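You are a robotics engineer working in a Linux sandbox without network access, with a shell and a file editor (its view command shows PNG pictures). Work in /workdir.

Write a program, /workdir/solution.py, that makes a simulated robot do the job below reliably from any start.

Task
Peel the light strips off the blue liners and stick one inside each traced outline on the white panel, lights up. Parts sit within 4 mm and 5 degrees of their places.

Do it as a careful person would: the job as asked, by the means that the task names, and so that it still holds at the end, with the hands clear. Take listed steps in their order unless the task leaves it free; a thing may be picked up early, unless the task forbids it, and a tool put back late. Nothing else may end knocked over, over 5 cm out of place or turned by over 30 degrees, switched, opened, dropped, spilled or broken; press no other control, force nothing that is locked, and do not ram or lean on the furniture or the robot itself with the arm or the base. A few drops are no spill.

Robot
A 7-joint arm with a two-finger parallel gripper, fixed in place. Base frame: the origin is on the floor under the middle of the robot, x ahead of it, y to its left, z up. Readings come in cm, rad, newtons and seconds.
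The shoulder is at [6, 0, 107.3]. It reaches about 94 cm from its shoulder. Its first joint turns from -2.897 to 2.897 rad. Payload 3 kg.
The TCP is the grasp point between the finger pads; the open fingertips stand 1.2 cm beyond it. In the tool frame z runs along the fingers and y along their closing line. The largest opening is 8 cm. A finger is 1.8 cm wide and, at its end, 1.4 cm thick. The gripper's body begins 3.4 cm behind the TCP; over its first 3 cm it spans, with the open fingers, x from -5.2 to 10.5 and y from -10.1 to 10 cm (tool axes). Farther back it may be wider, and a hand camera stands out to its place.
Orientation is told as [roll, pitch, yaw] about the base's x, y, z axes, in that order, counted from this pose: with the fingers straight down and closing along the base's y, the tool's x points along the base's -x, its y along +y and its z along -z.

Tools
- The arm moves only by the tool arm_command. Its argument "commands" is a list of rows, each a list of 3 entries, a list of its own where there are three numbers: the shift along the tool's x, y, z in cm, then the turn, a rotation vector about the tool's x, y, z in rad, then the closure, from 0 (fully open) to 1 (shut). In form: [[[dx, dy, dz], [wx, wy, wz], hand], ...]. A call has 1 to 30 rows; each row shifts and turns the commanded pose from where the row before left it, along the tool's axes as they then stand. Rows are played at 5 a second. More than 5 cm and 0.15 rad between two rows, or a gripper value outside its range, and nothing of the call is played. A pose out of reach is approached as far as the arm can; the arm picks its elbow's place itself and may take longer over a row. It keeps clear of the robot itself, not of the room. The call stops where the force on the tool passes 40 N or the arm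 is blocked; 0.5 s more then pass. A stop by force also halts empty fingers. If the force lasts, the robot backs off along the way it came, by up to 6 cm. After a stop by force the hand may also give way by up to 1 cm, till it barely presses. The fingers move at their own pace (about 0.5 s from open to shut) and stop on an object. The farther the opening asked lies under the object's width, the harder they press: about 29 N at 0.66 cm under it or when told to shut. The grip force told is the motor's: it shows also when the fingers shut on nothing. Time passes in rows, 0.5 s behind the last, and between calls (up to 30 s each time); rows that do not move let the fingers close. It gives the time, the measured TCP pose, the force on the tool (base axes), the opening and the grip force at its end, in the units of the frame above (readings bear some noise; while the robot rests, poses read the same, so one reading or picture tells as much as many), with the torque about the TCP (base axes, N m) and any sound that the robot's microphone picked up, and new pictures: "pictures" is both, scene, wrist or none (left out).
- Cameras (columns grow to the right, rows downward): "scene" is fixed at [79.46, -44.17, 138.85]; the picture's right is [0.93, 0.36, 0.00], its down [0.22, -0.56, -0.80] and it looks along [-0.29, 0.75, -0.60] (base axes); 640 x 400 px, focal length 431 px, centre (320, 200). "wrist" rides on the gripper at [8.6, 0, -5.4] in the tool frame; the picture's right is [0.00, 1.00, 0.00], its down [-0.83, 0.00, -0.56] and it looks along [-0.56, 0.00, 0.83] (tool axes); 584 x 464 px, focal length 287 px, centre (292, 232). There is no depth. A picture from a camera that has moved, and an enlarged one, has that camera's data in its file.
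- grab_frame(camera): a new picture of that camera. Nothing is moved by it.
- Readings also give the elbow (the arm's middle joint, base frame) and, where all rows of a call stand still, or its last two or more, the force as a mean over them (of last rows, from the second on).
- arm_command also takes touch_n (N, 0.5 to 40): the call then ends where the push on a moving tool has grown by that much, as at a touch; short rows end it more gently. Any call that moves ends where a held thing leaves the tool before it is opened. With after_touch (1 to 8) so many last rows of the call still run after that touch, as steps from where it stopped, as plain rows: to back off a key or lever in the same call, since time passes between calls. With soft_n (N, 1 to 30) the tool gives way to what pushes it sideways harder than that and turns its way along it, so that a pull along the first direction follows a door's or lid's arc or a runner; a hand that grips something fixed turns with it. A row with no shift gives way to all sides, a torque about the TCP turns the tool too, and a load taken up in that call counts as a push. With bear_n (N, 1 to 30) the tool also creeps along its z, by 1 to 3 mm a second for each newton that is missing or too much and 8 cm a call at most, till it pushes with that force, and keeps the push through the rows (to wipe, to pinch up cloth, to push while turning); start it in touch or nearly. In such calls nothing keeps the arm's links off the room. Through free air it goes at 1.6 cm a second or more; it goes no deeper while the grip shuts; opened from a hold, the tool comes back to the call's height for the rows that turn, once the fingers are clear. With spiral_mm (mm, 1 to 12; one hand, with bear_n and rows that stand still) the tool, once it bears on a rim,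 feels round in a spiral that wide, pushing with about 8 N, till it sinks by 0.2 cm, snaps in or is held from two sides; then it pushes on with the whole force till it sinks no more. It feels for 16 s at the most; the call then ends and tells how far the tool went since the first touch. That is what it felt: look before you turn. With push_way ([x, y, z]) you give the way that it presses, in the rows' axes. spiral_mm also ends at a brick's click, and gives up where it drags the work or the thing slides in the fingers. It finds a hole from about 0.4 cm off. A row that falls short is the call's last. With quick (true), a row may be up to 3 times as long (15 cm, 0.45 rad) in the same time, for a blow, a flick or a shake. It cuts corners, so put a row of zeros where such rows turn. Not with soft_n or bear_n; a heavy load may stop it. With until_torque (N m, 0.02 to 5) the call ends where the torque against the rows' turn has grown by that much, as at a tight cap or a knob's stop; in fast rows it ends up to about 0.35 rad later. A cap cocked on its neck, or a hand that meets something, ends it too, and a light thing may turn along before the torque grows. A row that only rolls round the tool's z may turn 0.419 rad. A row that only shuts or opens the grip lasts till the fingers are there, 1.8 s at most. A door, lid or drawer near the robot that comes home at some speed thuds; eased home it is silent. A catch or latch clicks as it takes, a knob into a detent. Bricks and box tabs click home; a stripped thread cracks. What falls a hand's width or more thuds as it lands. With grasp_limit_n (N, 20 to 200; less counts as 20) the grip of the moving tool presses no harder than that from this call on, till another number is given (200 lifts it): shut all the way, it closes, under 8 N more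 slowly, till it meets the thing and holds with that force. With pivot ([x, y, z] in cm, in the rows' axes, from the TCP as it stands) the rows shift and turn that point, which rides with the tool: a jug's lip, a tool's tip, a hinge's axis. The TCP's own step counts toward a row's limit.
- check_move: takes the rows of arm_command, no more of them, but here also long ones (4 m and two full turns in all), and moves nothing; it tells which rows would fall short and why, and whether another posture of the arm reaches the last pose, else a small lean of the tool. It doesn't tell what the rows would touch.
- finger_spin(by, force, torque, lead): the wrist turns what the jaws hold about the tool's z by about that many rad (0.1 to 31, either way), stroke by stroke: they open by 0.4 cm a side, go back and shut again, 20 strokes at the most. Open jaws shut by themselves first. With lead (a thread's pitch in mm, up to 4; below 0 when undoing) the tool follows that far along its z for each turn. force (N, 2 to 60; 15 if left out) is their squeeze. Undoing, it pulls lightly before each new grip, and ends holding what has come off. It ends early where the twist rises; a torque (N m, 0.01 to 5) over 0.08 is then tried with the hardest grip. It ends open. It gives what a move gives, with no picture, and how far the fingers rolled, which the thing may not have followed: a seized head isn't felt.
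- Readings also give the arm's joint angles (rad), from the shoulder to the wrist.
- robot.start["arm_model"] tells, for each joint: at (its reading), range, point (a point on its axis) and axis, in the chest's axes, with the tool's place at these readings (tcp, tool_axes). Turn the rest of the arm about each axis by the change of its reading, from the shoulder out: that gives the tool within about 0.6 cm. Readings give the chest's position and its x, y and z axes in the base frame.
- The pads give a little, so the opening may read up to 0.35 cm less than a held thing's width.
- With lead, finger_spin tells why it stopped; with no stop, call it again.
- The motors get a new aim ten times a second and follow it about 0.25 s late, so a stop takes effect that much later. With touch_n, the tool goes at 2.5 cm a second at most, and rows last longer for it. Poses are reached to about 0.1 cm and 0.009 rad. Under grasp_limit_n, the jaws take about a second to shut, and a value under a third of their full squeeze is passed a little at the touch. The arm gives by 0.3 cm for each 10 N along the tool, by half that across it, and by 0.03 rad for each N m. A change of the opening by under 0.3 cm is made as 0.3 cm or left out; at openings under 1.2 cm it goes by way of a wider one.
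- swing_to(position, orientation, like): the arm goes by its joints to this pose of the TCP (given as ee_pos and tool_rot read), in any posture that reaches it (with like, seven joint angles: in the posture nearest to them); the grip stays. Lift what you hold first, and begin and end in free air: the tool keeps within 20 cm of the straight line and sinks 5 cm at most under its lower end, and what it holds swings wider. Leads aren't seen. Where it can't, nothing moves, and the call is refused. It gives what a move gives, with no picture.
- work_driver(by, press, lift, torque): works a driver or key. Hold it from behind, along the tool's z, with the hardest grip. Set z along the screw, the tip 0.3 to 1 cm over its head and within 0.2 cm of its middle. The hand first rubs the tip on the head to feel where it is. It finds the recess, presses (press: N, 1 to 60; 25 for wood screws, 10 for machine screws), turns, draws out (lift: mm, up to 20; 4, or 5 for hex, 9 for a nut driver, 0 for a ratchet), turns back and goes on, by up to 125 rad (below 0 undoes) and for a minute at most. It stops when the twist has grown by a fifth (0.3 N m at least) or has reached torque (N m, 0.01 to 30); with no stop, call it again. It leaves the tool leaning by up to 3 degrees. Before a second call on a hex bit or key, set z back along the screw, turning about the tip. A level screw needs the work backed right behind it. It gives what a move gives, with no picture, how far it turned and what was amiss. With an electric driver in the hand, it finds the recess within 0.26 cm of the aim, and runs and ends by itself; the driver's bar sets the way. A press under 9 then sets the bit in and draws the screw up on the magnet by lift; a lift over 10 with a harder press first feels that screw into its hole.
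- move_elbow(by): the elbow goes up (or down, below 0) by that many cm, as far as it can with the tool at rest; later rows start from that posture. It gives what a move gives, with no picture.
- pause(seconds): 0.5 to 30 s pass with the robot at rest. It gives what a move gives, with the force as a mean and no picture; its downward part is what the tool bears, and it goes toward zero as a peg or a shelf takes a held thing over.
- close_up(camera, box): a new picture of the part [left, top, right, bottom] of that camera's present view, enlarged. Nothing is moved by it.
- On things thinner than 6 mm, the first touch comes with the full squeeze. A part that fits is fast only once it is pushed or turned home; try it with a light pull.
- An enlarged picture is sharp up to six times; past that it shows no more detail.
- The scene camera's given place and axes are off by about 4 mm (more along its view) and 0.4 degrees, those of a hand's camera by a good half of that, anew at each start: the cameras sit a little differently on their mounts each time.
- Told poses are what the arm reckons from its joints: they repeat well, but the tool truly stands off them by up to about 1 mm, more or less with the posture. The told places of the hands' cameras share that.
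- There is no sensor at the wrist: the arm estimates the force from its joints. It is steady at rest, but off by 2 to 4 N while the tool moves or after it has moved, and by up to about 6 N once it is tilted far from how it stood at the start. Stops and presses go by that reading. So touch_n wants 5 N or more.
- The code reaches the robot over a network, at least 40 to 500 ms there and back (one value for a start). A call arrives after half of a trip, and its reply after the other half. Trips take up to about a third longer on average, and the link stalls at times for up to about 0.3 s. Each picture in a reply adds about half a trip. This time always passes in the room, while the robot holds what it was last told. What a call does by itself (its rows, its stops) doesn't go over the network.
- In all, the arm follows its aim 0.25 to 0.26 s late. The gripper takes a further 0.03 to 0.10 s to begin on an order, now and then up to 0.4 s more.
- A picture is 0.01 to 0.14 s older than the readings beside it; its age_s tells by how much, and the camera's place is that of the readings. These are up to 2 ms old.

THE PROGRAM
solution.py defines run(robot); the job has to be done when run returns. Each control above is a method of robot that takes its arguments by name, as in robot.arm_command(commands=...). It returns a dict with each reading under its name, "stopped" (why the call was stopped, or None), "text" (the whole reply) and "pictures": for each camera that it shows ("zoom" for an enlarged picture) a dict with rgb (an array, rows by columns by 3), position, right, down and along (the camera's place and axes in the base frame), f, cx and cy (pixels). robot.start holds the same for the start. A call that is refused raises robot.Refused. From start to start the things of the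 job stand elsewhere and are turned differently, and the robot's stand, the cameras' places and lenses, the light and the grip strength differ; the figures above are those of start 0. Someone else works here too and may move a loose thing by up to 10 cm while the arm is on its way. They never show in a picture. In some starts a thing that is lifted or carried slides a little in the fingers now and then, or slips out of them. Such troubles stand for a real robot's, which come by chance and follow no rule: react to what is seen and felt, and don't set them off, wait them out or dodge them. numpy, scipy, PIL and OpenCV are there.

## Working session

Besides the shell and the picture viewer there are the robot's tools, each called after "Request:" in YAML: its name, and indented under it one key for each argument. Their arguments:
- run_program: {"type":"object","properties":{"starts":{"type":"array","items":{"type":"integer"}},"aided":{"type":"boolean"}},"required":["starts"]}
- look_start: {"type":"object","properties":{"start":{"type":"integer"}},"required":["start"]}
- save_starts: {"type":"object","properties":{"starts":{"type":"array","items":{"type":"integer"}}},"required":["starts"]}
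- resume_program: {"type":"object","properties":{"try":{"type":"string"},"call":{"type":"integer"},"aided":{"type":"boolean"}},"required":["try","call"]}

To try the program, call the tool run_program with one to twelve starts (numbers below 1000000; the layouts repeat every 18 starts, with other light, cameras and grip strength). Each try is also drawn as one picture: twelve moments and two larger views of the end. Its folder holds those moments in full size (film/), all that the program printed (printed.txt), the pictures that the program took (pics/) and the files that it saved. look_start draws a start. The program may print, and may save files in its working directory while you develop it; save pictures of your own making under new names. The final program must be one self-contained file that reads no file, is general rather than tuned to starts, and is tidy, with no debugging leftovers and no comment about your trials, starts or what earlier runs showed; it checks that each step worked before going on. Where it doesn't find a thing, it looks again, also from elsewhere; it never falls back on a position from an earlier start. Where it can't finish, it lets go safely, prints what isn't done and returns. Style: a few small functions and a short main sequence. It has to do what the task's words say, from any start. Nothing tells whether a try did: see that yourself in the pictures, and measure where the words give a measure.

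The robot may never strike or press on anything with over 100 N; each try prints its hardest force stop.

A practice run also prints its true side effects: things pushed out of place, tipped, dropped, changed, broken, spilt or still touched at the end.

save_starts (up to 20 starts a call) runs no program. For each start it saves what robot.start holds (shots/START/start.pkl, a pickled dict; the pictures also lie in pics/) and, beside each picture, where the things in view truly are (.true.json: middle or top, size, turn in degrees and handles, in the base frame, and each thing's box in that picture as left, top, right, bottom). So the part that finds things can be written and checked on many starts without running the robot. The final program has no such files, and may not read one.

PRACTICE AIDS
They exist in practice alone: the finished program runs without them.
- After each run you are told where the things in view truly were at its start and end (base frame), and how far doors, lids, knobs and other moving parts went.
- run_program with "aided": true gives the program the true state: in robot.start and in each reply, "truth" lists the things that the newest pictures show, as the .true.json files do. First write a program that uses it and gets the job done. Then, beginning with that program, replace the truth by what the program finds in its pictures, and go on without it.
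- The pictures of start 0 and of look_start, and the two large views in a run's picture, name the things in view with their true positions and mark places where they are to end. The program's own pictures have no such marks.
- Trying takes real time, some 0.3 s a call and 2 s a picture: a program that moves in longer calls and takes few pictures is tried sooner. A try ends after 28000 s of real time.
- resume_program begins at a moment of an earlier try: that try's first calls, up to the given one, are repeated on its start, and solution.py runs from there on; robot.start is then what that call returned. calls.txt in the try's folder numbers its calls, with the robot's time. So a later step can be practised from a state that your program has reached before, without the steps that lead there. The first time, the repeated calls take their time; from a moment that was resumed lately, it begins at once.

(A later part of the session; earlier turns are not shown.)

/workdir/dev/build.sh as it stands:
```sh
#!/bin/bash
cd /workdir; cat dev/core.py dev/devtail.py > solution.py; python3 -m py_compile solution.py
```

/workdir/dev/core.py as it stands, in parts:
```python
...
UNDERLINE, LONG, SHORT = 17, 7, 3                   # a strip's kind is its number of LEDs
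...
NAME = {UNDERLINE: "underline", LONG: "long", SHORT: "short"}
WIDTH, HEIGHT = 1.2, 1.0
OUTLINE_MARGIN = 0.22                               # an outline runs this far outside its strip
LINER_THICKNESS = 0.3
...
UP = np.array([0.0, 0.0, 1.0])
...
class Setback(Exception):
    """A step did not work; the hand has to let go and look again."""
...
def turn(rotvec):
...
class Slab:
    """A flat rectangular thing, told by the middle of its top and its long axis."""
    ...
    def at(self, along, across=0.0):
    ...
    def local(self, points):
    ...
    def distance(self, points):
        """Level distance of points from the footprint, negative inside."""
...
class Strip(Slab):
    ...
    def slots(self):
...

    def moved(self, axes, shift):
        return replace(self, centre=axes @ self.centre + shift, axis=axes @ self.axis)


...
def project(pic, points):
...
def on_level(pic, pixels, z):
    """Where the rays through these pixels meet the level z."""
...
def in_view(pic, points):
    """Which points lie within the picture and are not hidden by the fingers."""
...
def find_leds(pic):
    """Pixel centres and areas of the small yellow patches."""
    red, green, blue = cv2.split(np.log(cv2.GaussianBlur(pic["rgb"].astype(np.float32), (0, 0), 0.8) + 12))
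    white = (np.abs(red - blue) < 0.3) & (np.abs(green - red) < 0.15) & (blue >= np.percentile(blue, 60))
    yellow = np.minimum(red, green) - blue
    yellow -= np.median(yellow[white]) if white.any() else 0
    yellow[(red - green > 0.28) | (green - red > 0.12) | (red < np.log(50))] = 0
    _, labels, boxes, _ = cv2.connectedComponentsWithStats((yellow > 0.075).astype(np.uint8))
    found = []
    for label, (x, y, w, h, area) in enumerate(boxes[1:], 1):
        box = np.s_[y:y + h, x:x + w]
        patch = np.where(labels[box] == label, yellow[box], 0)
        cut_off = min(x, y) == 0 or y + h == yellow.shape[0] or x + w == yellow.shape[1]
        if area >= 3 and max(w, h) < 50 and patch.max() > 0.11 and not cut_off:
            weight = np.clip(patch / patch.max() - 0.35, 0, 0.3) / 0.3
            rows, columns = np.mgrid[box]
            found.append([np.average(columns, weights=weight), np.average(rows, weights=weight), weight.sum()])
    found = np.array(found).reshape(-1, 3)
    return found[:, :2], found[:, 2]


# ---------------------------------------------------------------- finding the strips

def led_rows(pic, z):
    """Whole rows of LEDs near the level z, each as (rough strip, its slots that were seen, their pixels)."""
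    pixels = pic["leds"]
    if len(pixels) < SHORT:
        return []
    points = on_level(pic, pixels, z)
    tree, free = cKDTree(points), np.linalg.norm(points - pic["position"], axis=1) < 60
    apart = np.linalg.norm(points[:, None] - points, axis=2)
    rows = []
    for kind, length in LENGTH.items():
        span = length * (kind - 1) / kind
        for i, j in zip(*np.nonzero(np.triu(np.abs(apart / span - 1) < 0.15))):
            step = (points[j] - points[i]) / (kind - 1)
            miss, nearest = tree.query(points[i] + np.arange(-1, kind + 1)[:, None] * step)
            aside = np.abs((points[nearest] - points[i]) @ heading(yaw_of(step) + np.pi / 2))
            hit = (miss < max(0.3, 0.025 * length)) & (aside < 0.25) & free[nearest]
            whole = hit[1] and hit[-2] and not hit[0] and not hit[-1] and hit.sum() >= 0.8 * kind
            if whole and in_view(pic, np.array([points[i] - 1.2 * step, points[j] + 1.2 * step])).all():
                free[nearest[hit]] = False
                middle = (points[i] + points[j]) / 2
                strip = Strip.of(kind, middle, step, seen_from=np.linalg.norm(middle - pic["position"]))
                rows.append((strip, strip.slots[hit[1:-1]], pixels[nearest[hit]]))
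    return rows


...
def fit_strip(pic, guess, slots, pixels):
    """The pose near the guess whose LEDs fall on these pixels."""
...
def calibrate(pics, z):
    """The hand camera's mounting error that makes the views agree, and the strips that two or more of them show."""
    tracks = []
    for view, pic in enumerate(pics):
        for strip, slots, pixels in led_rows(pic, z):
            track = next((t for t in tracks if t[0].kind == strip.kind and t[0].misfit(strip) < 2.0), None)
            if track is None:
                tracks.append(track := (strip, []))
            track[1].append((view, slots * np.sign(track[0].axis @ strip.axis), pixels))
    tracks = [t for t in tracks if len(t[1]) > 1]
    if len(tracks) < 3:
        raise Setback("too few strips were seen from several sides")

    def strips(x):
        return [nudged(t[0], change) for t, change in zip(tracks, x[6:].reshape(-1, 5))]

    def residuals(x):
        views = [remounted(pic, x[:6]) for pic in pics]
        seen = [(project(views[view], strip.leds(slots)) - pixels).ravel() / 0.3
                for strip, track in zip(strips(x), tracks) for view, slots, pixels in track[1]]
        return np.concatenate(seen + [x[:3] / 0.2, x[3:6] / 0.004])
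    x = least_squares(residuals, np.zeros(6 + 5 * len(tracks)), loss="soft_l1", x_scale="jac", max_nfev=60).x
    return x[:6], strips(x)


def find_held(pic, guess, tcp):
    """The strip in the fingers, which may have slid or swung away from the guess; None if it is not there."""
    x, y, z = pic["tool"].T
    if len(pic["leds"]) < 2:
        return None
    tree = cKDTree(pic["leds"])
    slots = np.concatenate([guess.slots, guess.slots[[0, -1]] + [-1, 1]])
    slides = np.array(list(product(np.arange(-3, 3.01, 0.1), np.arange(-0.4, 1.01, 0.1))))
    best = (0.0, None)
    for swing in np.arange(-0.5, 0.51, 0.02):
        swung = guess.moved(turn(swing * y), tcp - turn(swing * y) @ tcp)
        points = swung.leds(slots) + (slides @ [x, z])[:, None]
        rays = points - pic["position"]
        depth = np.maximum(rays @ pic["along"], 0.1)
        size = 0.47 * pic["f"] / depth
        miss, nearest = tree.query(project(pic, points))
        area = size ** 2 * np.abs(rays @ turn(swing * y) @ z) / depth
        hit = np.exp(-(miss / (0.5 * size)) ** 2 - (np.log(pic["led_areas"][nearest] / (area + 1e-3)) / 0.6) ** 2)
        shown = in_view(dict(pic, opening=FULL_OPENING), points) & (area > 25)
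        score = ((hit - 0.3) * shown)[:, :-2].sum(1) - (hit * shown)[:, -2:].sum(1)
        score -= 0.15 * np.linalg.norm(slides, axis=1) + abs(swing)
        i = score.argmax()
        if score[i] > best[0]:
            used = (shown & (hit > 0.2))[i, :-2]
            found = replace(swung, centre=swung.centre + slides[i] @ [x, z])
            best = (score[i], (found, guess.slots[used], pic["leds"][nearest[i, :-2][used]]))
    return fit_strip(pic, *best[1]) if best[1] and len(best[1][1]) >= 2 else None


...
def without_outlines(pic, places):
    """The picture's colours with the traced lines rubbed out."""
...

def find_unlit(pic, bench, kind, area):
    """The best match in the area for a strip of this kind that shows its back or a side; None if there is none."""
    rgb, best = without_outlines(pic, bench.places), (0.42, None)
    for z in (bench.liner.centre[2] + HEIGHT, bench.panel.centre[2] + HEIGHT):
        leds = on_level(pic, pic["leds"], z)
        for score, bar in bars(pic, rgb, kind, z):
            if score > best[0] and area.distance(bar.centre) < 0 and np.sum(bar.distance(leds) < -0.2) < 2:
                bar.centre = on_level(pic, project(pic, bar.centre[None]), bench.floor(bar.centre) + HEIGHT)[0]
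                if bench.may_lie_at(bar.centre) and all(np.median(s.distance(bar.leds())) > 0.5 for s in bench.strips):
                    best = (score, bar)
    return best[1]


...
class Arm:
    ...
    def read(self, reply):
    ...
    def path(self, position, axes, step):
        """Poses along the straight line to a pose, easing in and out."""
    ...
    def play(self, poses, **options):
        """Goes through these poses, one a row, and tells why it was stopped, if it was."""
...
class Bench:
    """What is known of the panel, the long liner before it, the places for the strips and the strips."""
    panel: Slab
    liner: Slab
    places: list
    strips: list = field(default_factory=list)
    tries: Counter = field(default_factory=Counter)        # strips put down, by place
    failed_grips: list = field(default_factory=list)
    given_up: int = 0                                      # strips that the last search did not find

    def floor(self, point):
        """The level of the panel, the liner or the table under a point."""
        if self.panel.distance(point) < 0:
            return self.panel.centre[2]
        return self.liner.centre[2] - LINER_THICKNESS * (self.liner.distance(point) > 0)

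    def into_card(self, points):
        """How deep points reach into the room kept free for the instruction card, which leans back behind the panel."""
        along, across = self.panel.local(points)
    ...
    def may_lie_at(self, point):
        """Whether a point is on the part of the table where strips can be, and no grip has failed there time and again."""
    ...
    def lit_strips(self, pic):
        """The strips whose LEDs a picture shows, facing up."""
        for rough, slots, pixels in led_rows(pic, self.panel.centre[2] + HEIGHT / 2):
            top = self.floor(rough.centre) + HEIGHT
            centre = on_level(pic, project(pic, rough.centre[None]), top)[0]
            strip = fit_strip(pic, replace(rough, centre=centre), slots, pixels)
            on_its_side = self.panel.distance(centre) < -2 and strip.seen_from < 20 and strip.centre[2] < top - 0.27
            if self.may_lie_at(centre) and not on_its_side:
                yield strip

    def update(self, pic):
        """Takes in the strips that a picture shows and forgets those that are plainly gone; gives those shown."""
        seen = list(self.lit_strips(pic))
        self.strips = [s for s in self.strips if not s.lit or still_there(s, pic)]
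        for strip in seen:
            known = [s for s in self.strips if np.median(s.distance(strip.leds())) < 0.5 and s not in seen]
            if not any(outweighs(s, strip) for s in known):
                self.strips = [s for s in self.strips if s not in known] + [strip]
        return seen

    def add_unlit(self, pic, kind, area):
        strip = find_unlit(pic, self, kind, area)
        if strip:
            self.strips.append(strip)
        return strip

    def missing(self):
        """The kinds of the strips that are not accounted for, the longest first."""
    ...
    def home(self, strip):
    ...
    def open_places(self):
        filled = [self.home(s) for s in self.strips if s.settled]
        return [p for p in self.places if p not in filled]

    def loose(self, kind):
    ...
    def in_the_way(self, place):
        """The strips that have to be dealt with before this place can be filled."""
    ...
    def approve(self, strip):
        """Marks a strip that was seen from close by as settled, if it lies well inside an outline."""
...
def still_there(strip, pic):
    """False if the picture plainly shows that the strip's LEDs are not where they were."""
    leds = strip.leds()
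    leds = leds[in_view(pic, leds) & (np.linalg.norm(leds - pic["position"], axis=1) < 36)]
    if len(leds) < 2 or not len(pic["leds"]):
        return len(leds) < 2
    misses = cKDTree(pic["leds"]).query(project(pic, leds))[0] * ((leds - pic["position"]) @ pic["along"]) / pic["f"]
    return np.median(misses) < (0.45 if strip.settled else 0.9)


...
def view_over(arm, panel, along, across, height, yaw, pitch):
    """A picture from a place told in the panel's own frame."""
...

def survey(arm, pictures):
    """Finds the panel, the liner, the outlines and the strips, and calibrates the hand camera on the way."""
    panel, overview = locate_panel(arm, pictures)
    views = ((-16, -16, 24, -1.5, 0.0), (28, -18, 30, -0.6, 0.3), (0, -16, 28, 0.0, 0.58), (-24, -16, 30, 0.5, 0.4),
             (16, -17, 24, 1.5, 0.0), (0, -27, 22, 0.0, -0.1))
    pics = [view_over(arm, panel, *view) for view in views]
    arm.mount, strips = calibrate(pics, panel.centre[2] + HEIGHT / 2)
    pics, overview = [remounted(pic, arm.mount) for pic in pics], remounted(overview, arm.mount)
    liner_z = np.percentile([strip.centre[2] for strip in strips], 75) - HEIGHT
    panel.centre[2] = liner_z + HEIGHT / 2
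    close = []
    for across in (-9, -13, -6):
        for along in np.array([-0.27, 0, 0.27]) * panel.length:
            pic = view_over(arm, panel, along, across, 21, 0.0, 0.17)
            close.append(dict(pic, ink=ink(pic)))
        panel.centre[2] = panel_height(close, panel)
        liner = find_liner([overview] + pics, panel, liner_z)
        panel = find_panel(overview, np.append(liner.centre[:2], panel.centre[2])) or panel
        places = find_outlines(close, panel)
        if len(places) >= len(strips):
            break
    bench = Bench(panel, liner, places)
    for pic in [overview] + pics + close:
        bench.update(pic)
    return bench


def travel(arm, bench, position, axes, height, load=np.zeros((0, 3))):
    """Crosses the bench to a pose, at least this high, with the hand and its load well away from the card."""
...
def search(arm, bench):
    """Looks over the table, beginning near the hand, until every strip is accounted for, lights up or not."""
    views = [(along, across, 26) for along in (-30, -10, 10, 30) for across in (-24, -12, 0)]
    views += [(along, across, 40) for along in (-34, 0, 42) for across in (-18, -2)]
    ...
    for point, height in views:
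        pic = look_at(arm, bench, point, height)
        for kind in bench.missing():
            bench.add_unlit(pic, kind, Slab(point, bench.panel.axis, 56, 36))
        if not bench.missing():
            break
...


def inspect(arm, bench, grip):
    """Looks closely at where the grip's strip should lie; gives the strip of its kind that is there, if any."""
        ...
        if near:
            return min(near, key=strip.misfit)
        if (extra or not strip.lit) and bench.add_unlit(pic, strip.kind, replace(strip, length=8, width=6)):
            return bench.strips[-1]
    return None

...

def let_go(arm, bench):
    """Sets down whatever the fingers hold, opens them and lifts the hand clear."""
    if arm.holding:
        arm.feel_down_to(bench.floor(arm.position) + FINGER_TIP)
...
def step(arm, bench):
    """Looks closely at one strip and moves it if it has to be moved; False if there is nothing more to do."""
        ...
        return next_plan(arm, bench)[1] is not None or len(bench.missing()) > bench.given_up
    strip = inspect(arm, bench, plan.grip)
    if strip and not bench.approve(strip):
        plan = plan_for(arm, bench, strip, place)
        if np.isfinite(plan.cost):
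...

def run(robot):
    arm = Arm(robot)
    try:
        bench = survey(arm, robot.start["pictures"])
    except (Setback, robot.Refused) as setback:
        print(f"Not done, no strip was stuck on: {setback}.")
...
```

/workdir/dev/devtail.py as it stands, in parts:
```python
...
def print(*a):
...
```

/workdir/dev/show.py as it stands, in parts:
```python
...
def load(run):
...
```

View /workdir/dev/view.png

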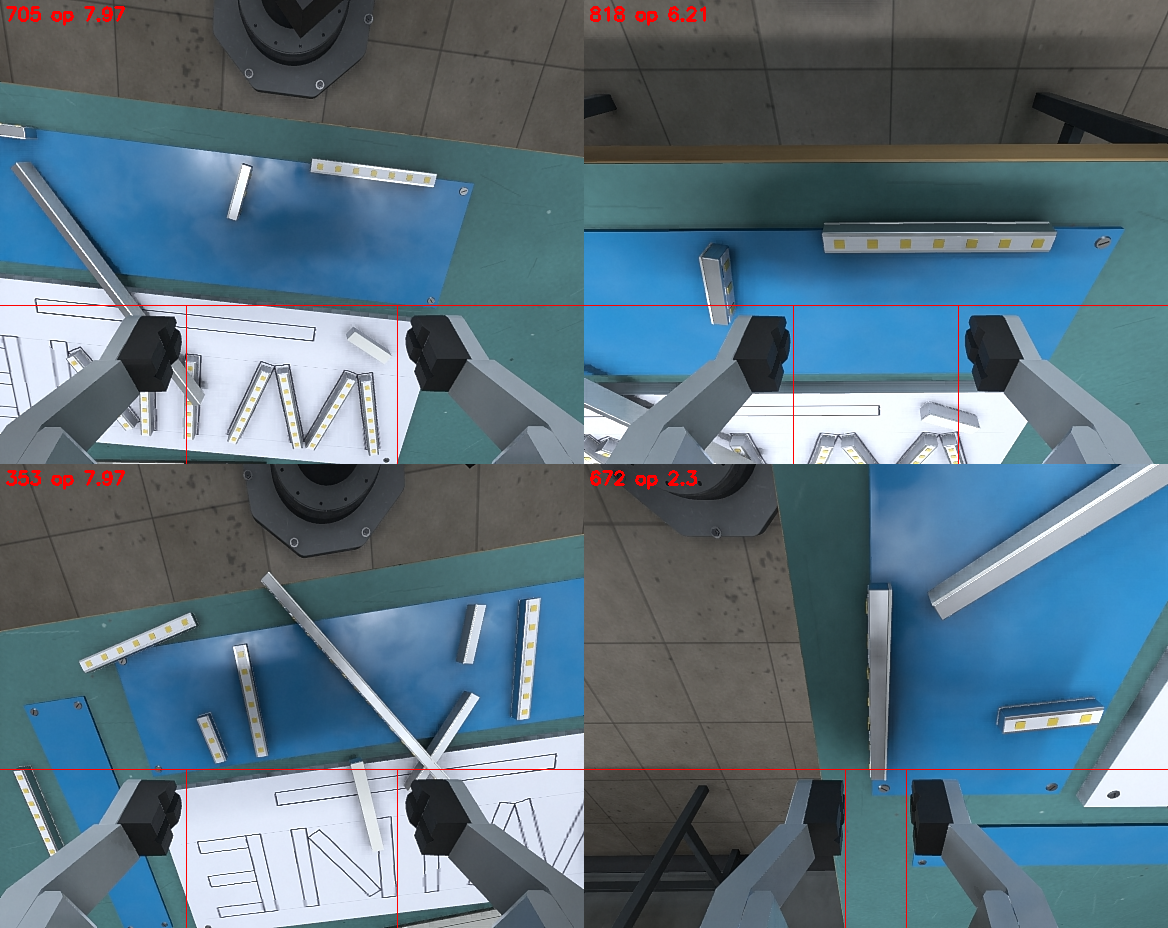

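```bash
cd /workdir; python3 - <<'E'
import re
s=open('dev/core.py').read()
def sub(a,b,n=1):
    global s
    assert s.count(a)==n,(a,s.count(a))
    s=s.replace(a,b)

sub('''WIDTH, HEIGHT = 1.2, 1.0
''','''WIDTH, HEIGHT, LED_SIZE = 1.2, 1.0, 0.47
''')
sub('''    return found[:, :2], found[:, 2]

''','''    return found[:, :2], found[:, 2]


def due_areas(pic, points, facing=UP):
    """How many pixels LEDs at these points should cover."""
    rays = points - pic["position"]
    depth = np.maximum(rays @ pic["along"], 0.1)
    return (LED_SIZE * pic["f"] / depth) ** 2 * np.abs(rays @ facing) / depth

''')
sub('''each as (rough strip, its slots that were seen, their pixels)."""
    pixels = pic["leds"]
    if len(pixels) < SHORT:
        return []
    points = on_level(pic, pixels, z)
''','''each as (rough strip, its slots that were seen, the LEDs' numbers)."""
    if len(pic["leds"]) < SHORT:
        return []
    points = on_level(pic, pic["leds"], z)
''')
sub('''rows.append((strip, strip.slots[hit[1:-1]], pixels[nearest[hit]]))''','''rows.append((strip, strip.slots[hit[1:-1]], nearest[hit]))''')
sub('''        for strip, slots, pixels in led_rows(pic, z):
            track = next''','''        for strip, slots, numbers in led_rows(pic, z):
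            track = next''')
sub('''slots * np.sign(track[0].axis @ strip.axis), pixels))''','''slots * np.sign(track[0].axis @ strip.axis), pic["leds"][numbers]))''')
sub('''        rays = points - pic["position"]
        depth = np.maximum(rays @ pic["along"], 0.1)
        size = 0.47 * pic["f"] / depth
        miss, nearest = tree.query(project(pic, points))
        area = size ** 2 * np.abs(rays @ turn(swing * y) @ z) / depth
''','''        size = LED_SIZE * pic["f"] / np.maximum((points - pic["position"]) @ pic["along"], 0.1)
        area = due_areas(pic, points, turn(swing * y) @ z)
        miss, nearest = tree.query(project(pic, points))
''')
sub('''def find_unlit(pic, bench, kind, area):
    """The best match in the area for a strip of this kind that shows its back or a side; None if there is none."""
    rgb, best = without_outlines(pic, bench.places), (0.42, None)
''','''def find_unlit(pic, bench, kind, fits, least):
    """The best match that fits for a strip of this kind that shows its back or a side; None if none scores the least."""
    rgb, best = without_outlines(pic, bench.places), (least, None)
''')
sub('''            if score > best[0] and area.distance(bar.centre) < 0 and np.sum(bar.distance(leds) < -0.2) < 2:
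                bar.centre = on_level(pic, project(pic, bar.centre[None]), bench.floor(bar.centre) + HEIGHT)[0]
                if bench.may_lie_at(bar.centre) and all(np.median(s.distance(bar.leds())) > 0.5 for s in bench.strips):
                    best = (score, bar)
''','''            if score > best[0] and np.sum(bar.distance(leds) < -0.2) < 2:
                bar.centre = on_level(pic, project(pic, bar.centre[None]), bench.floor(bar.centre) + HEIGHT)[0]
                if fits(bar) and bench.may_lie_at(bar.centre) and not any(s.overlaps(bar) for s in bench.strips):
                    best = (score, bar)
''')
sub('''    def moved(self, axes, shift):''','''    def overlaps(self, other):
        return np.median(self.distance(other.leds())) < 0.5

    def moved(self, axes, shift):''')
sub('''    tries: Counter = field(default_factory=Counter)        # strips put down, by place
    failed_grips: list = field(default_factory=list)
''','''    tries: Counter = field(default_factory=Counter)        # strips put down, by place
    visits: Counter = field(default_factory=Counter)       # steps spent, by place
    failed_grips: list = field(default_factory=list)
    followed_up: list = field(default_factory=list)        # what searches have taken for unlit strips
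''')
sub('''        for rough, slots, pixels in led_rows(pic, self.panel.centre[2] + HEIGHT / 2):
            top = self.floor(rough.centre) + HEIGHT
            centre = on_level(pic, project(pic, rough.centre[None]), top)[0]
            strip = fit_strip(pic, replace(rough, centre=centre), slots, pixels)
            on_its_side = self.panel.distance(centre) < -2 and strip.seen_from < 20 and strip.centre[2] < top - 0.27
            if self.may_lie_at(centre) and not on_its_side:
                yield strip
''','''        for rough, slots, numbers in led_rows(pic, self.panel.centre[2] + HEIGHT / 2):
            top = self.floor(rough.centre) + HEIGHT
            centre = on_level(pic, project(pic, rough.centre[None]), top)[0]
            strip = fit_strip(pic, replace(rough, centre=centre), slots, pic["leds"][numbers])
            size = np.median(pic["led_areas"][numbers] / due_areas(pic, strip.leds(slots)))
            # LEDs that face sideways look small from above, and they are lower than a strip's top.
            clear_view = self.panel.distance(strip.ends).max() < 0 and strip.seen_from < 20
            high_enough = strip.centre[2] > top - (0.22 if clear_view else 0.8)
            if self.may_lie_at(centre) and 0.43 < size < 2.2 and high_enough:
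                yield strip
''')
sub('''        self.strips = [s for s in self.strips if not s.lit or still_there(s, pic)]
        for strip in seen:
            known = [s for s in self.strips if np.median(s.distance(strip.leds())) < 0.5 and s not in seen]
''','''        for strip in [s for s in self.strips if s.lit and not still_there(s, pic)]:
            if not strip.settled:
                self.strips.remove(strip)
            strip.settled = False
        for strip in seen:
            known = [s for s in self.strips if s.overlaps(strip) and s not in seen]
''')
sub('''        """Takes in the strips that a picture shows and forgets those that are plainly gone; gives those shown."""''',
    '''        """Takes in and gives the strips that a picture shows; of those it misses, settled ones are doubted, others forgotten."""''')
sub('''    def add_unlit(self, pic, kind, area):
        strip = find_unlit(pic, self, kind, area)
        if strip:
            self.strips.append(strip)
        return strip
''','''    def worth_a_look(self, bar):
        """Whether a pale bar may be a strip: it is no edge of the panel or the card, and no earlier false lead."""
        on_rim = np.abs(self.panel.distance(bar.at(np.array([-0.5, 0.0, 0.5]) * bar.length))).max() < 1.0
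        behind = self.panel.local(bar.centre)[1] > self.panel.width / 2
        return not on_rim and not behind and sum(s.overlaps(bar) for s in self.followed_up) < 2
''')
sub('''        filled = [self.home(s) for s in self.strips if s.settled]
        return [p for p in self.places if p not in filled]
''','''        """The places still to be filled, in their order; one that has taken many steps waits for the others."""
        filled = [self.home(s) for s in self.strips if s.settled]
        return sorted((p for p in self.places if p not in filled), key=lambda p: self.visits[p] // 10)
''')
sub('''    leds = leds[in_view(pic, leds) & (np.linalg.norm(leds - pic["position"], axis=1) < 36)]
''','''    rays = leds - pic["position"]
    leds = leds[in_view(pic, leds) & (due_areas(pic, leds) > 15) & (-rays[:, 2] > np.linalg.norm(rays[:, :2], axis=1))]
''')
sub('''        for kind in bench.missing():
            bench.add_unlit(pic, kind, Slab(point, bench.panel.axis, 56, 36))
''','''        area = Slab(point, bench.panel.axis, 56, 36)
        for kind in bench.missing():
            bar = find_unlit(pic, bench, kind, lambda bar: area.distance(bar.centre) < 0 and bench.worth_a_look(bar), 0.42)
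            if bar:
                bench.strips.append(bar)
                bench.followed_up.append(bar)
''')
sub('''        if (extra or not strip.lit) and bench.add_unlit(pic, strip.kind, replace(strip, length=8, width=6)):
            return bench.strips[-1]
''','''        if extra or not strip.lit:
            area = replace(strip, length=8, width=6)
            bar = find_unlit(pic, bench, strip.kind, lambda bar: area.distance(bar.centre) < 0, 0.42 if strip.lit else 0.28)
            if bar:
                bench.strips.append(bar)
                return bar
''')
sub('''    strip = inspect(arm, bench, plan.grip)
    if strip and not bench.approve(strip):
        plan = plan_for''','''    bench.visits[place] += 1
    strip = inspect(arm, bench, plan.grip)
    if strip and (not bench.approve(strip) or strip in bench.in_the_way(place) and bench.home(strip) is not place):
        plan = plan_for''')
sub('''    let_go(arm, bench)
    for place in bench.open_places():''','''    let_go(arm, bench)
    arm.play(arm.path(*parking, 4.8))
    for place in bench.open_places():''')
sub('''    arm = Arm(robot)
    try:
        bench = survey''','''    arm = Arm(robot)
    parking = arm.position, arm.axes
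    try:
        bench = survey''')
open('dev/core.py','w').write(s)
E
python3 - <<'E'
import pickle,glob,numpy as np
for k in range(18):
    s=pickle.load(open(f'/workdir/shots/{k}/start.pkl','rb')); print(k,s['ee_pos'],s['tool_rot'],s['chest position'])
E
cat dev/panels.json | head -c 1500
```

```text
0 [7.76, 52.34, 104.63] [0.0, 0.001, 0.0] [0.0, -0.01, 107.3]
1 [37.8, 41.29, 103.35] [0.0, 0.0, 0.0] [-0.01, -0.01, 107.29]
2 [35.47, 33.05, 108.29] [-0.001, 0.0, 0.0] [0.01, 0.01, 107.3]
3 [45.76, 29.73, 99.62] [0.0, 0.0, 0.0] [0.0, -0.0, 107.3]
4 [38.62, 13.91, 108.2] [0.0, 0.0, 0.0] [0.0, -0.01, 107.3]
5 [40.23, 9.62, 101.36] [0.0, 0.0, 0.0] [-0.02, -0.02, 107.33]
6 [42.17, 23.72, 107.23] [0.0, -0.002, 0.0] [-0.0, 0.01, 107.3]
7 [43.04, 10.46, 107.85] [0.001, 0.003, -0.003] [-0.01, -0.02, 107.29]
8 [53.1, 4.64, 108.08] [0.0, 0.002, 0.002] [-0.01, -0.01, 107.29]
9 [43.88, -6.78, 103.54] [0.0, 0.0, 0.0] [0.01, 0.01, 107.29]
10 [38.19, 29.97, 107.16] [0.0, 0.0, 0.0] [-0.01, 0.01, 107.31]
11 [3.76, 54.97, 100.46] [0.0, 0.0, 0.0] [0.01, 0.01, 107.32]
12 [37.58, -5.42, 105.6] [0.0, -0.002, 0.0] [-0.02, -0.0, 107.31]
13 [52.86, -9.18, 106.58] [0.0, 0.0, 0.0] [-0.01, -0.0, 107.28]
14 [46.75, -0.6, 107.6] [0.0, 0.0, 0.001] [-0.02, -0.01, 107.3]
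15 [41.92, 6.77, 106.5] [0.0, 0.0, 0.0] [-0.01, 0.01, 107.28]
16 [10.35, 47.26, 101.11] [0.0, 0.0, -0.002] [-0.0, 0.01, 107.31]
17 [43.69, 21.08, 108.35] [0.0, 0.0, 0.0] [0.0, 0.01, 107.28]
{"0": [[59.144931419241715, 44.276598128423224], -0.7853981633974483], "1": [[49.203847885131836, 39.57923889160156], -0.7853981633974483], "2": [[52.03614357137372, 37.18538597629122], -0.7853981633974483], "3": [[44.97546173579948, 51.346067811865474], -0.7853981633974483], "4": [[52.055992052357226, 44.265537495307726], -0.7853981633974483], "5": [[44.97508293825822, 44.246446609406725], -0.7853981633974483], "6": [[48.46553749530772, 40.75599205235722], -0.7853981633974483], "7": [[59.096446609406726, 51.32508293825822], -0.7853981633974483], "8": [[53.68218231201172, 37.65719032287598], -0.7853981633974483], "9": [[62.675840533340725, 40.74568901432422], -0.7853981633974483], "10": [[59.12106781186547, 51.35046173579947], -0.7853981633974483], "11": [[55.586143571373725, 47.83538597629122], -0.7853981633974483], "12": [[59.086143571373725, 44.23538597629123], -0.7853981633974483], "13": [[67.77059173583984, -1.4391393661499023], -1.5707963267948966], "14": [[59.10599205235722, 51.31553749530772], -0.7853981633974483], "15": [[59.120310216782975, 37.201219330881976], -0.7853981633974483], "16": [[62.63614357137372, 47.785385976291224], -0.7853981633974483], "17": [[55.57031021678297, 40.75121933088198], -0.7853981633974483]}
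```

```bash
cd /workdir; python3 - <<'E'
s=open('dev/core.py').read()
i=s.index('def run(robot):')
s=s[:i]+'''def report(bench):
    for place in bench.open_places():
        print(f"Not done: the {NAME[place.kind]} outline at {place.centre[:2].round(1)} holds no well placed strip.")
    for strip in bench.strips:
        if not bench.home(strip):
            print(f"Not done: a {NAME[strip.kind]} strip is left over at {strip.centre[:2].round(1)}.")
    print(f"{len(bench.places) - len(bench.open_places())} of {len(bench.places)} outlines hold their strips.")


def run(robot):
    arm, bench = Arm(robot), None
    parking = arm.position, arm.axes
    for aside in (0.0, 4.0, -4.0):
        try:
            bench = bench or survey(arm, robot.start["pictures"], aside)
        except (Setback, robot.Refused) as setback:
            print(f"{setback}; looking again")
    if bench is None:
        print("Not done: no strip was stuck on.")
        return
    for _ in range(9 * len(bench.places)):
        try:
            if not step(arm, bench):
                travel(arm, bench, *parking, 20)
                break
        except (Setback, robot.Refused) as setback:
            print(f"{setback}; looking again")
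            let_go(arm, bench)
            bench.given_up = 0
    let_go(arm, bench)
    report(bench)
'''
def sub(a,b,n=1):
    global s
    assert s.count(a)==n,(a,s.count(a))
    s=s.replace(a,b)
sub('''def survey(arm, pictures):
    """Finds the panel, the liner, the outlines and the strips, and calibrates the hand camera on the way."""
    panel, overview''','''def survey(arm, pictures, aside):
    """Finds the panel, the liner, the outlines and the strips, and calibrates the hand camera; `aside` shifts the views."""
    arm.mount = np.zeros(6)
    panel, overview''')
sub('''    pics = [view_over(arm, panel, *view) for view in views]''','''    pics = [view_over(arm, panel, along + aside, *rest) for along, *rest in views]''')
sub('''np.array([-0.27, 0, 0.27]) * panel.length:
            pic = view_over''','''np.array([-0.27, 0, 0.27]) * panel.length + aside:
            pic = view_over''')
sub('''            break
    bench = Bench(panel, liner, places)''','''            break
    if not places:
        raise Setback("no outlines were found")
    bench = Bench(panel, liner, places)''')
open('dev/core.py','w').write(s)
s=open('dev/exp_scramble.py').read()
s=s.replace('survey(arm, robot.start["pictures"])','survey(arm, robot.start["pictures"], 0.0)').replace('def survey(arm, pictures):','def survey(arm, pictures, aside):')
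open('dev/exp_scramble.py','w').write(s)
E
bash dev/build.sh; python3 -m pyflakes dev/core.py 2>&1 | head
```

```text
python3.13: No module named pyflakes
```

Request:
run_program:
  starts: [3,4,5,6,7,8]
  aided: true

```text
start 3: the program ran to its end; ended at 510 s after 393 calls; force stops 0; side effects: none; picture: runs/020_start3/film.png
truly, at the start (base frame, cm): long light strip middle [15.9, 57.1, 74.8], turned -70.0 degrees; long light strip middle [48.2, 16.7, 74.8], turned 8.0 degrees; long light strip middle [24.5, 45.7, 74.8], turned 45.0 degrees; long light strip middle [36.4, 33.9, 74.8], turned 45.0 degrees; long light strip middle [33.4, 36.2, 74.8], turned -139.0 degrees; long light strip middle [68.5, 18.2, 74.5], turned 72.0 degrees; long light strip middle [30.5, 39.8, 74.8], turned 45.0 degrees; long light strip middle [40.0, 27.9, 74.8], turned 170.0 degrees; long light strip middle [27.5, 42.8, 74.8], turned 45.0 degrees; short light strip middle [8.1, 55.5, 74.5], turned -85.0 degrees; short light strip middle [48.8, 25.9, 74.8], turned -146.0 degrees; short light strip middle [22.6, 48.4, 74.8], turned -149.0 degrees; underline light strip middle [64.5, 23.5, 74.8], turned 45.0 degrees; lettering leaflet middle [72.4, 61.2, 87.3], turned -53.0 degrees
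truly, at the end (base frame, cm): long light strip middle [30.9, 68.4, 75.5], turned -119.0 degrees; long light strip middle [45.2, 54.0, 75.5], turned 45.0 degrees; long light strip middle [58.9, 40.4, 75.5], turned 45.0 degrees; long light strip middle [52.1, 47.2, 75.5], turned 77.0 degrees; long light strip middle [40.7, 58.6, 75.5], turned -150.0 degrees; long light strip middle [48.9, 50.4, 75.5], turned 45.0 degrees; long light strip middle [37.5, 61.9, 75.5], turned 61.0 degrees; long light strip middle [55.3, 44.0, 75.5], turned -135.0 degrees; long light strip middle [34.2, 65.1, 75.5], turned 29.0 degrees; short light strip middle [57.9, 34.6, 75.5], turned -45.0 degrees; short light strip middle [64.8, 41.5, 75.5], turned 135.0 degrees; short light strip middle [61.4, 38.0, 75.5], turned 135.0 degrees; underline light strip middle [39.6, 45.8, 75.5], turned 135.0 degrees; lettering leaflet middle [72.4, 61.2, 87.3], turned -53.0 degrees
stopped in row 4: the held thing left the tool; the commanded pose is now the measured one; looking again
13 of 13 outlines hold their strips.

start 4: the program ran to its end; ended at 528 s after 379 calls; force stops 0; side effects: none; picture: runs/020_start4/film.png
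truly, at the start (base frame, cm): long light strip middle [19.3, 51.3, 74.7], turned 130.0 degrees; long light strip middle [56.9, 9.3, 74.5], turned 49.0 degrees; long light strip middle [31.6, 38.7, 74.8], turned 45.0 degrees; long light strip middle [43.5, 26.8, 74.8], turned 45.0 degrees; long light strip middle [25.7, 44.6, 74.8], turned 45.0 degrees; long light strip middle [50.9, 20.1, 74.8], turned 16.0 degrees; long light strip middle [39.6, 19.1, 74.5], turned -37.0 degrees; long light strip middle [46.5, 23.8, 74.8], turned 45.0 degrees; long light strip middle [33.8, 31.1, 74.8], turned 25.0 degrees; short light strip middle [25.4, 39.9, 74.8], turned 28.0 degrees; short light strip middle [66.4, 16.7, 74.7], turned -172.0 degrees; short light strip middle [40.5, 29.8, 74.8], turned 45.0 degrees; underline light strip middle [71.6, 16.4, 74.8], turned 45.0 degrees
truly, at the end (base frame, cm): long light strip middle [38.1, 61.3, 75.5], turned 61.0 degrees; long light strip middle [62.3, 36.9, 75.5], turned 45.0 degrees; long light strip middle [41.2, 58.1, 75.5], turned 29.0 degrees; long light strip middle [47.7, 51.5, 75.5], turned 30.0 degrees; long light strip middle [66.0, 33.4, 75.5], turned 45.0 degrees; long light strip middle [52.4, 47.0, 75.5], turned 45.0 degrees; long light strip middle [59.2, 40.1, 75.5], turned 77.0 degrees; long light strip middle [55.9, 43.4, 75.5], turned 45.0 degrees; long light strip middle [44.5, 54.7, 75.5], turned 61.0 degrees; short light strip middle [68.5, 31.0, 75.5], turned -46.0 degrees; short light strip middle [64.9, 27.5, 75.5], turned 135.0 degrees; short light strip middle [71.9, 34.4, 75.5], turned 136.0 degrees; underline light strip middle [46.5, 38.7, 75.5], turned -45.0 degrees
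13 of 13 outlines hold their strips.

start 5: the program ran to its end; ended at 530 s after 417 calls; force stops 0; side effects: none; picture: runs/020_start5/film.png
truly, at the start (base frame, cm): long light strip middle [9.7, 50.1, 74.5], turned -116.0 degrees; long light strip middle [42.4, 20.9, 74.8], turned 45.0 degrees; long light strip middle [20.6, 31.0, 74.5], turned 138.0 degrees; long light strip middle [32.5, 26.7, 74.8], turned -7.0 degrees; long light strip middle [18.6, 44.6, 74.8], turned 45.0 degrees; long light strip middle [48.3, 14.9, 74.8], turned 45.0 degrees; long light strip middle [30.3, 34.2, 74.8], turned -137.0 degrees; long light strip middle [39.4, 23.8, 74.8], turned 45.0 degrees; long light strip middle [27.5, 35.7, 74.8], turned 45.0 degrees; short light strip middle [18.7, 39.8, 74.8], turned -118.0 degrees; short light strip middle [59.4, 17.5, 74.6], turned 28.0 degrees; short light strip middle [53.6, 13.9, 74.7], turned 157.0 degrees; underline light strip middle [69.7, 10.9, 74.7], turned -168.0 degrees
truly, at the end (base frame, cm): long light strip middle [30.9, 61.3, 75.5], turned -119.0 degrees; long light strip middle [34.2, 58.1, 75.5], turned 29.0 degrees; long light strip middle [37.4, 54.8, 75.5], turned 61.0 degrees; long light strip middle [52.0, 40.1, 75.5], turned 77.0 degrees; long light strip middle [40.7, 51.7, 75.5], turned 29.0 degrees; long light strip middle [45.2, 46.9, 75.5], turned 45.0 degrees; long light strip middle [55.4, 37.0, 75.5], turned -135.0 degrees; long light strip middle [48.8, 43.4, 75.5], turned 44.0 degrees; long light strip middle [58.8, 33.3, 75.5], turned 45.0 degrees; short light strip middle [61.3, 31.1, 75.5], turned 134.0 degrees; short light strip middle [57.8, 27.6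, 75.5], turned 136.0 degrees; short light strip middle [64.7, 34.4, 75.5], turned 135.0 degrees; underline light strip middle [39.4, 38.7, 75.5], turned -45.0 degrees
stopped in row 1: the held thing left the tool; the commanded pose is now the measured one; looking again
13 of 13 outlines hold their strips.

start 6: the program ran to its end; ended at 1091 s after 964 calls; force stops 1, the hardest at 40 N; side effects: none; picture: runs/020_start6/film.png
truly, at the start (base frame, cm): long light strip middle [10.7, 41.2, 74.5], turned -49.0 degrees; long light strip middle [48.6, 3.3, 74.5], turned -50.0 degrees; long light strip middle [28.1, 35.1, 74.8], turned 45.0 degrees; long light strip middle [39.9, 23.3, 74.8], turned 45.0 degrees; long light strip middle [13.3, 51.2, 74.5], turned 45.0 degrees; long light strip middle [53.3, 10.9, 74.8], turned 46.0 degrees; long light strip middle [34.0, 29.2, 74.8], turned 45.0 degrees; long light strip middle [24.2, 36.3, 74.8], turned 51.0 degrees; long light strip middle [31.0, 32.2, 74.8], turned 45.0 degrees; short light strip middle [16.3, 49.1, 74.5], turned -112.0 degrees; short light strip middle [36.4, 14.8, 74.5], turned -30.0 degrees; short light strip middle [50.6, 16.7, 74.8], turned 110.0 degrees; underline light strip middle [73.9, 16.3, 74.8], turned 29.0 degrees
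truly, at the end (base frame, cm): long light strip middle [10.7, 41.2, 74.5], turned -49.0 degrees; long light strip middle [48.6, 3.3, 74.5], turned -50.0 degrees; long light strip middle [28.1, 35.1, 74.8], turned 45.0 degrees; long light strip middle [39.9, 23.3, 74.8], turned 45.0 degrees; long light strip middle [13.2, 51.2, 74.5], turned 46.0 degrees; long light strip middle [53.3, 10.9, 74.8], turned 46.0 degrees; long light strip middle [34.0, 29.2, 74.8], turned 45.0 degrees; long light strip middle [24.2, 36.3, 74.8], turned 51.0 degrees; long light strip middle [31.0, 32.2, 74.8], turned 45.0 degrees; short light strip middle [16.3, 49.1, 74.5], turned -112.0 degrees; short light strip middle [63.0, 21.6, 75.5], turned -43.0 degrees; short light strip middle [50.6, 16.7, 74.8], turned 110.0 degrees; underline light strip middle [73.9, 16.3, 74.8], turned 29.0 degrees; lettering leaflet middle [60.3, 66.5, 87.3], turned -45.0 degrees
a finger came down on something; looking again
a finger came down on something; looking again
a finger came down on something; looking again
a finger came down on something; looking again
a finger came down on something; looking again
a finger came down on something; looking again
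a finger came down on something; looking again
a finger came down on something; looking again
a finger came down on something; looking again
a finger came down on something; looking again
a finger came down on something; looking again
a finger came down on something; looking again
a finger came down on something; looking again
a finger came down on something; looking again
a finger came down on something; looking again
a finger came down on something; looking again
a finger came down on something; looking again
a finger came down on something; looking again
a finger came down on something; looking again
Not done: the long outline at [62.2 29. ] holds no well placed strip.
Not done: the long outline at [34.  57.2] holds no well placed strip.
Not done: the long outline at [37.1 53.9] holds no well placed strip.
Not done: the long outline at [40.6 50.9] holds no well placed strip.
Not done: the long outline at [43.5 47.1] holds no well placed strip.
Not done: the short outline at [48.9 43.4] holds no well placed strip.
Not done: the short outline at [51.2 38.5] holds no well placed strip.
Not done: the long outline at [55.2 36.5] holds no well placed strip.
Not done: the long outline at [58.9 33. ] holds no well placed strip.
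Not done: the short outline at [60.9 23.5] holds no well placed strip.
Not done: a underline strip is left over at [72.6 16. ].
Not done: a long strip is left over at [45.1 46.2].
Not done: a long strip is left over at [28.1 34.1].
Not done: a long strip is left over at [31.1 31.4].
Not done: a long strip is left over at [53.3 10.7].
Not done: a long strip is left over at [11.5 41.2].
Not done: a long strip is left over at [13.5 51.2].
Not done: a short strip is left over at [16.7 49.3].
Not done: a long strip is left over at [39.  23.5].
Not done: a short strip is left over at [62.8 21.1].
0 of 10 outlines hold their strips.

start 7: the program ran to its end; ended at 473 s after 376 calls; force stops 0; side effects: none; picture: runs/020_start7/film.png
truly, at the start (base frame, cm): long light strip middle [25.4, 61.2, 74.5], turned -96.0 degrees; long light strip middle [53.3, 25.9, 74.8], turned -154.0 degrees; long light strip middle [38.7, 45.7, 74.8], turned 45.0 degrees; long light strip middle [50.6, 33.9, 74.8], turned 45.0 degrees; long light strip middle [35.4, 55.4, 74.8], turned 101.0 degrees; long light strip middle [62.4, 22.0, 74.8], turned 45.0 degrees; long light strip middle [44.6, 39.8, 74.8], turned 45.0 degrees; long light strip middle [68.1, 18.3, 74.7], turned -151.0 degrees; long light strip middle [41.6, 42.8, 74.8], turned 45.0 degrees; short light strip middle [31.8, 45.0, 74.8], turned -119.0 degrees; short light strip middle [59.5, 25.0, 74.8], turned 45.0 degrees; short light strip middle [47.6, 36.8, 74.8], turned 45.0 degrees; underline light strip middle [84.6, 22.3, 74.7], turned -155.0 degrees
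truly, at the end (base frame, cm): long light strip middle [45.0, 68.4, 75.5], turned -119.0 degrees; long light strip middle [62.8, 50.5, 75.5], turned -135.0 degrees; long light strip middle [48.3, 65.2, 75.5], turned 29.0 degrees; long light strip middle [59.3, 54.0, 75.5], turned 45.0 degrees; long light strip middle [72.8, 40.4, 75.5], turned 45.0 degrees; long light strip middle [66.2, 47.3, 75.5], turned 77.0 degrees; long light strip middle [54.7, 58.7, 75.5], turned 29.0 degrees; long light strip middle [69.4, 44.0, 75.5], turned -135.0 degrees; long light strip middle [51.5, 61.9, 75.5], turned 61.0 degrees; short light strip middle [71.9, 34.5, 75.5], turned -45.0 degrees; short light strip middle [78.8, 41.5, 75.5], turned -45.0 degrees; short light strip middle [75.4, 38.0, 75.5], turned 136.0 degrees; underline light strip middle [53.6, 46.0, 75.5], turned 135.0 degrees
13 of 13 outlines hold their strips.

start 8: the program ran to its end; ended at 612 s after 401 calls; force stops 0; side effects: none; picture: runs/020_start8/film.png
truly, at the start (base frame, cm): long light strip middle [19.4, 49.9, 74.5], turned -47.0 degrees; long light strip middle [49.4, 13.8, 74.8], turned 45.0 degrees; long light strip middle [31.6, 31.6, 74.8], turned 45.0 degrees; long light strip middle [27.7, 35.6, 74.8], turned 49.0 degrees; long light strip middle [25.7, 37.5, 74.8], turned 45.0 degrees; long light strip middle [56.1, 3.7, 74.8], turned 104.0 degrees; long light strip middle [37.5, 25.7, 74.8], turned 45.0 degrees; long light strip middle [46.5, 16.8, 74.8], turned 45.0 degrees; long light strip middle [34.6, 28.6, 74.8], turned 45.0 degrees; short light strip middle [15.1, 46.2, 74.5], turned 110.0 degrees; short light strip middle [52.4, 10.8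, 74.8], turned 45.0 degrees; short light strip middle [23.8, 27.7, 74.5], turned 132.0 degrees; underline light strip middle [78.1, 5.4, 74.7], turned 101.0 degrees
truly, at the end (base frame, cm): long light strip middle [38.0, 54.2, 75.5], turned -119.0 degrees; long light strip middle [55.8, 36.3, 75.5], turned 45.0 degrees; long light strip middle [41.1, 50.9, 75.5], turned 29.0 degrees; long light strip middle [65.9, 26.2, 75.5], turned 45.0 degrees; long light strip middle [62.4, 29.8, 75.5], turned -135.0 degrees; long light strip middle [59.1, 33.0, 75.5], turned 77.0 degrees; long light strip middle [47.6, 44.4, 75.5], turned 29.0 degrees; long light strip middle [52.3, 39.8, 75.5], turned 45.0 degrees; long light strip middle [44.4, 47.7, 75.5], turned 61.0 degrees; short light strip middle [64.8, 20.4, 75.5], turned 135.0 degrees; short light strip middle [71.8, 27.3, 75.5], turned 136.0 degrees; short light strip middle [68.3, 23.9, 75.5], turned 136.0 degrees; underline light strip middle [46.7, 31.7, 75.5], turned 135.0 degrees
13 of 13 outlines hold their strips.
```

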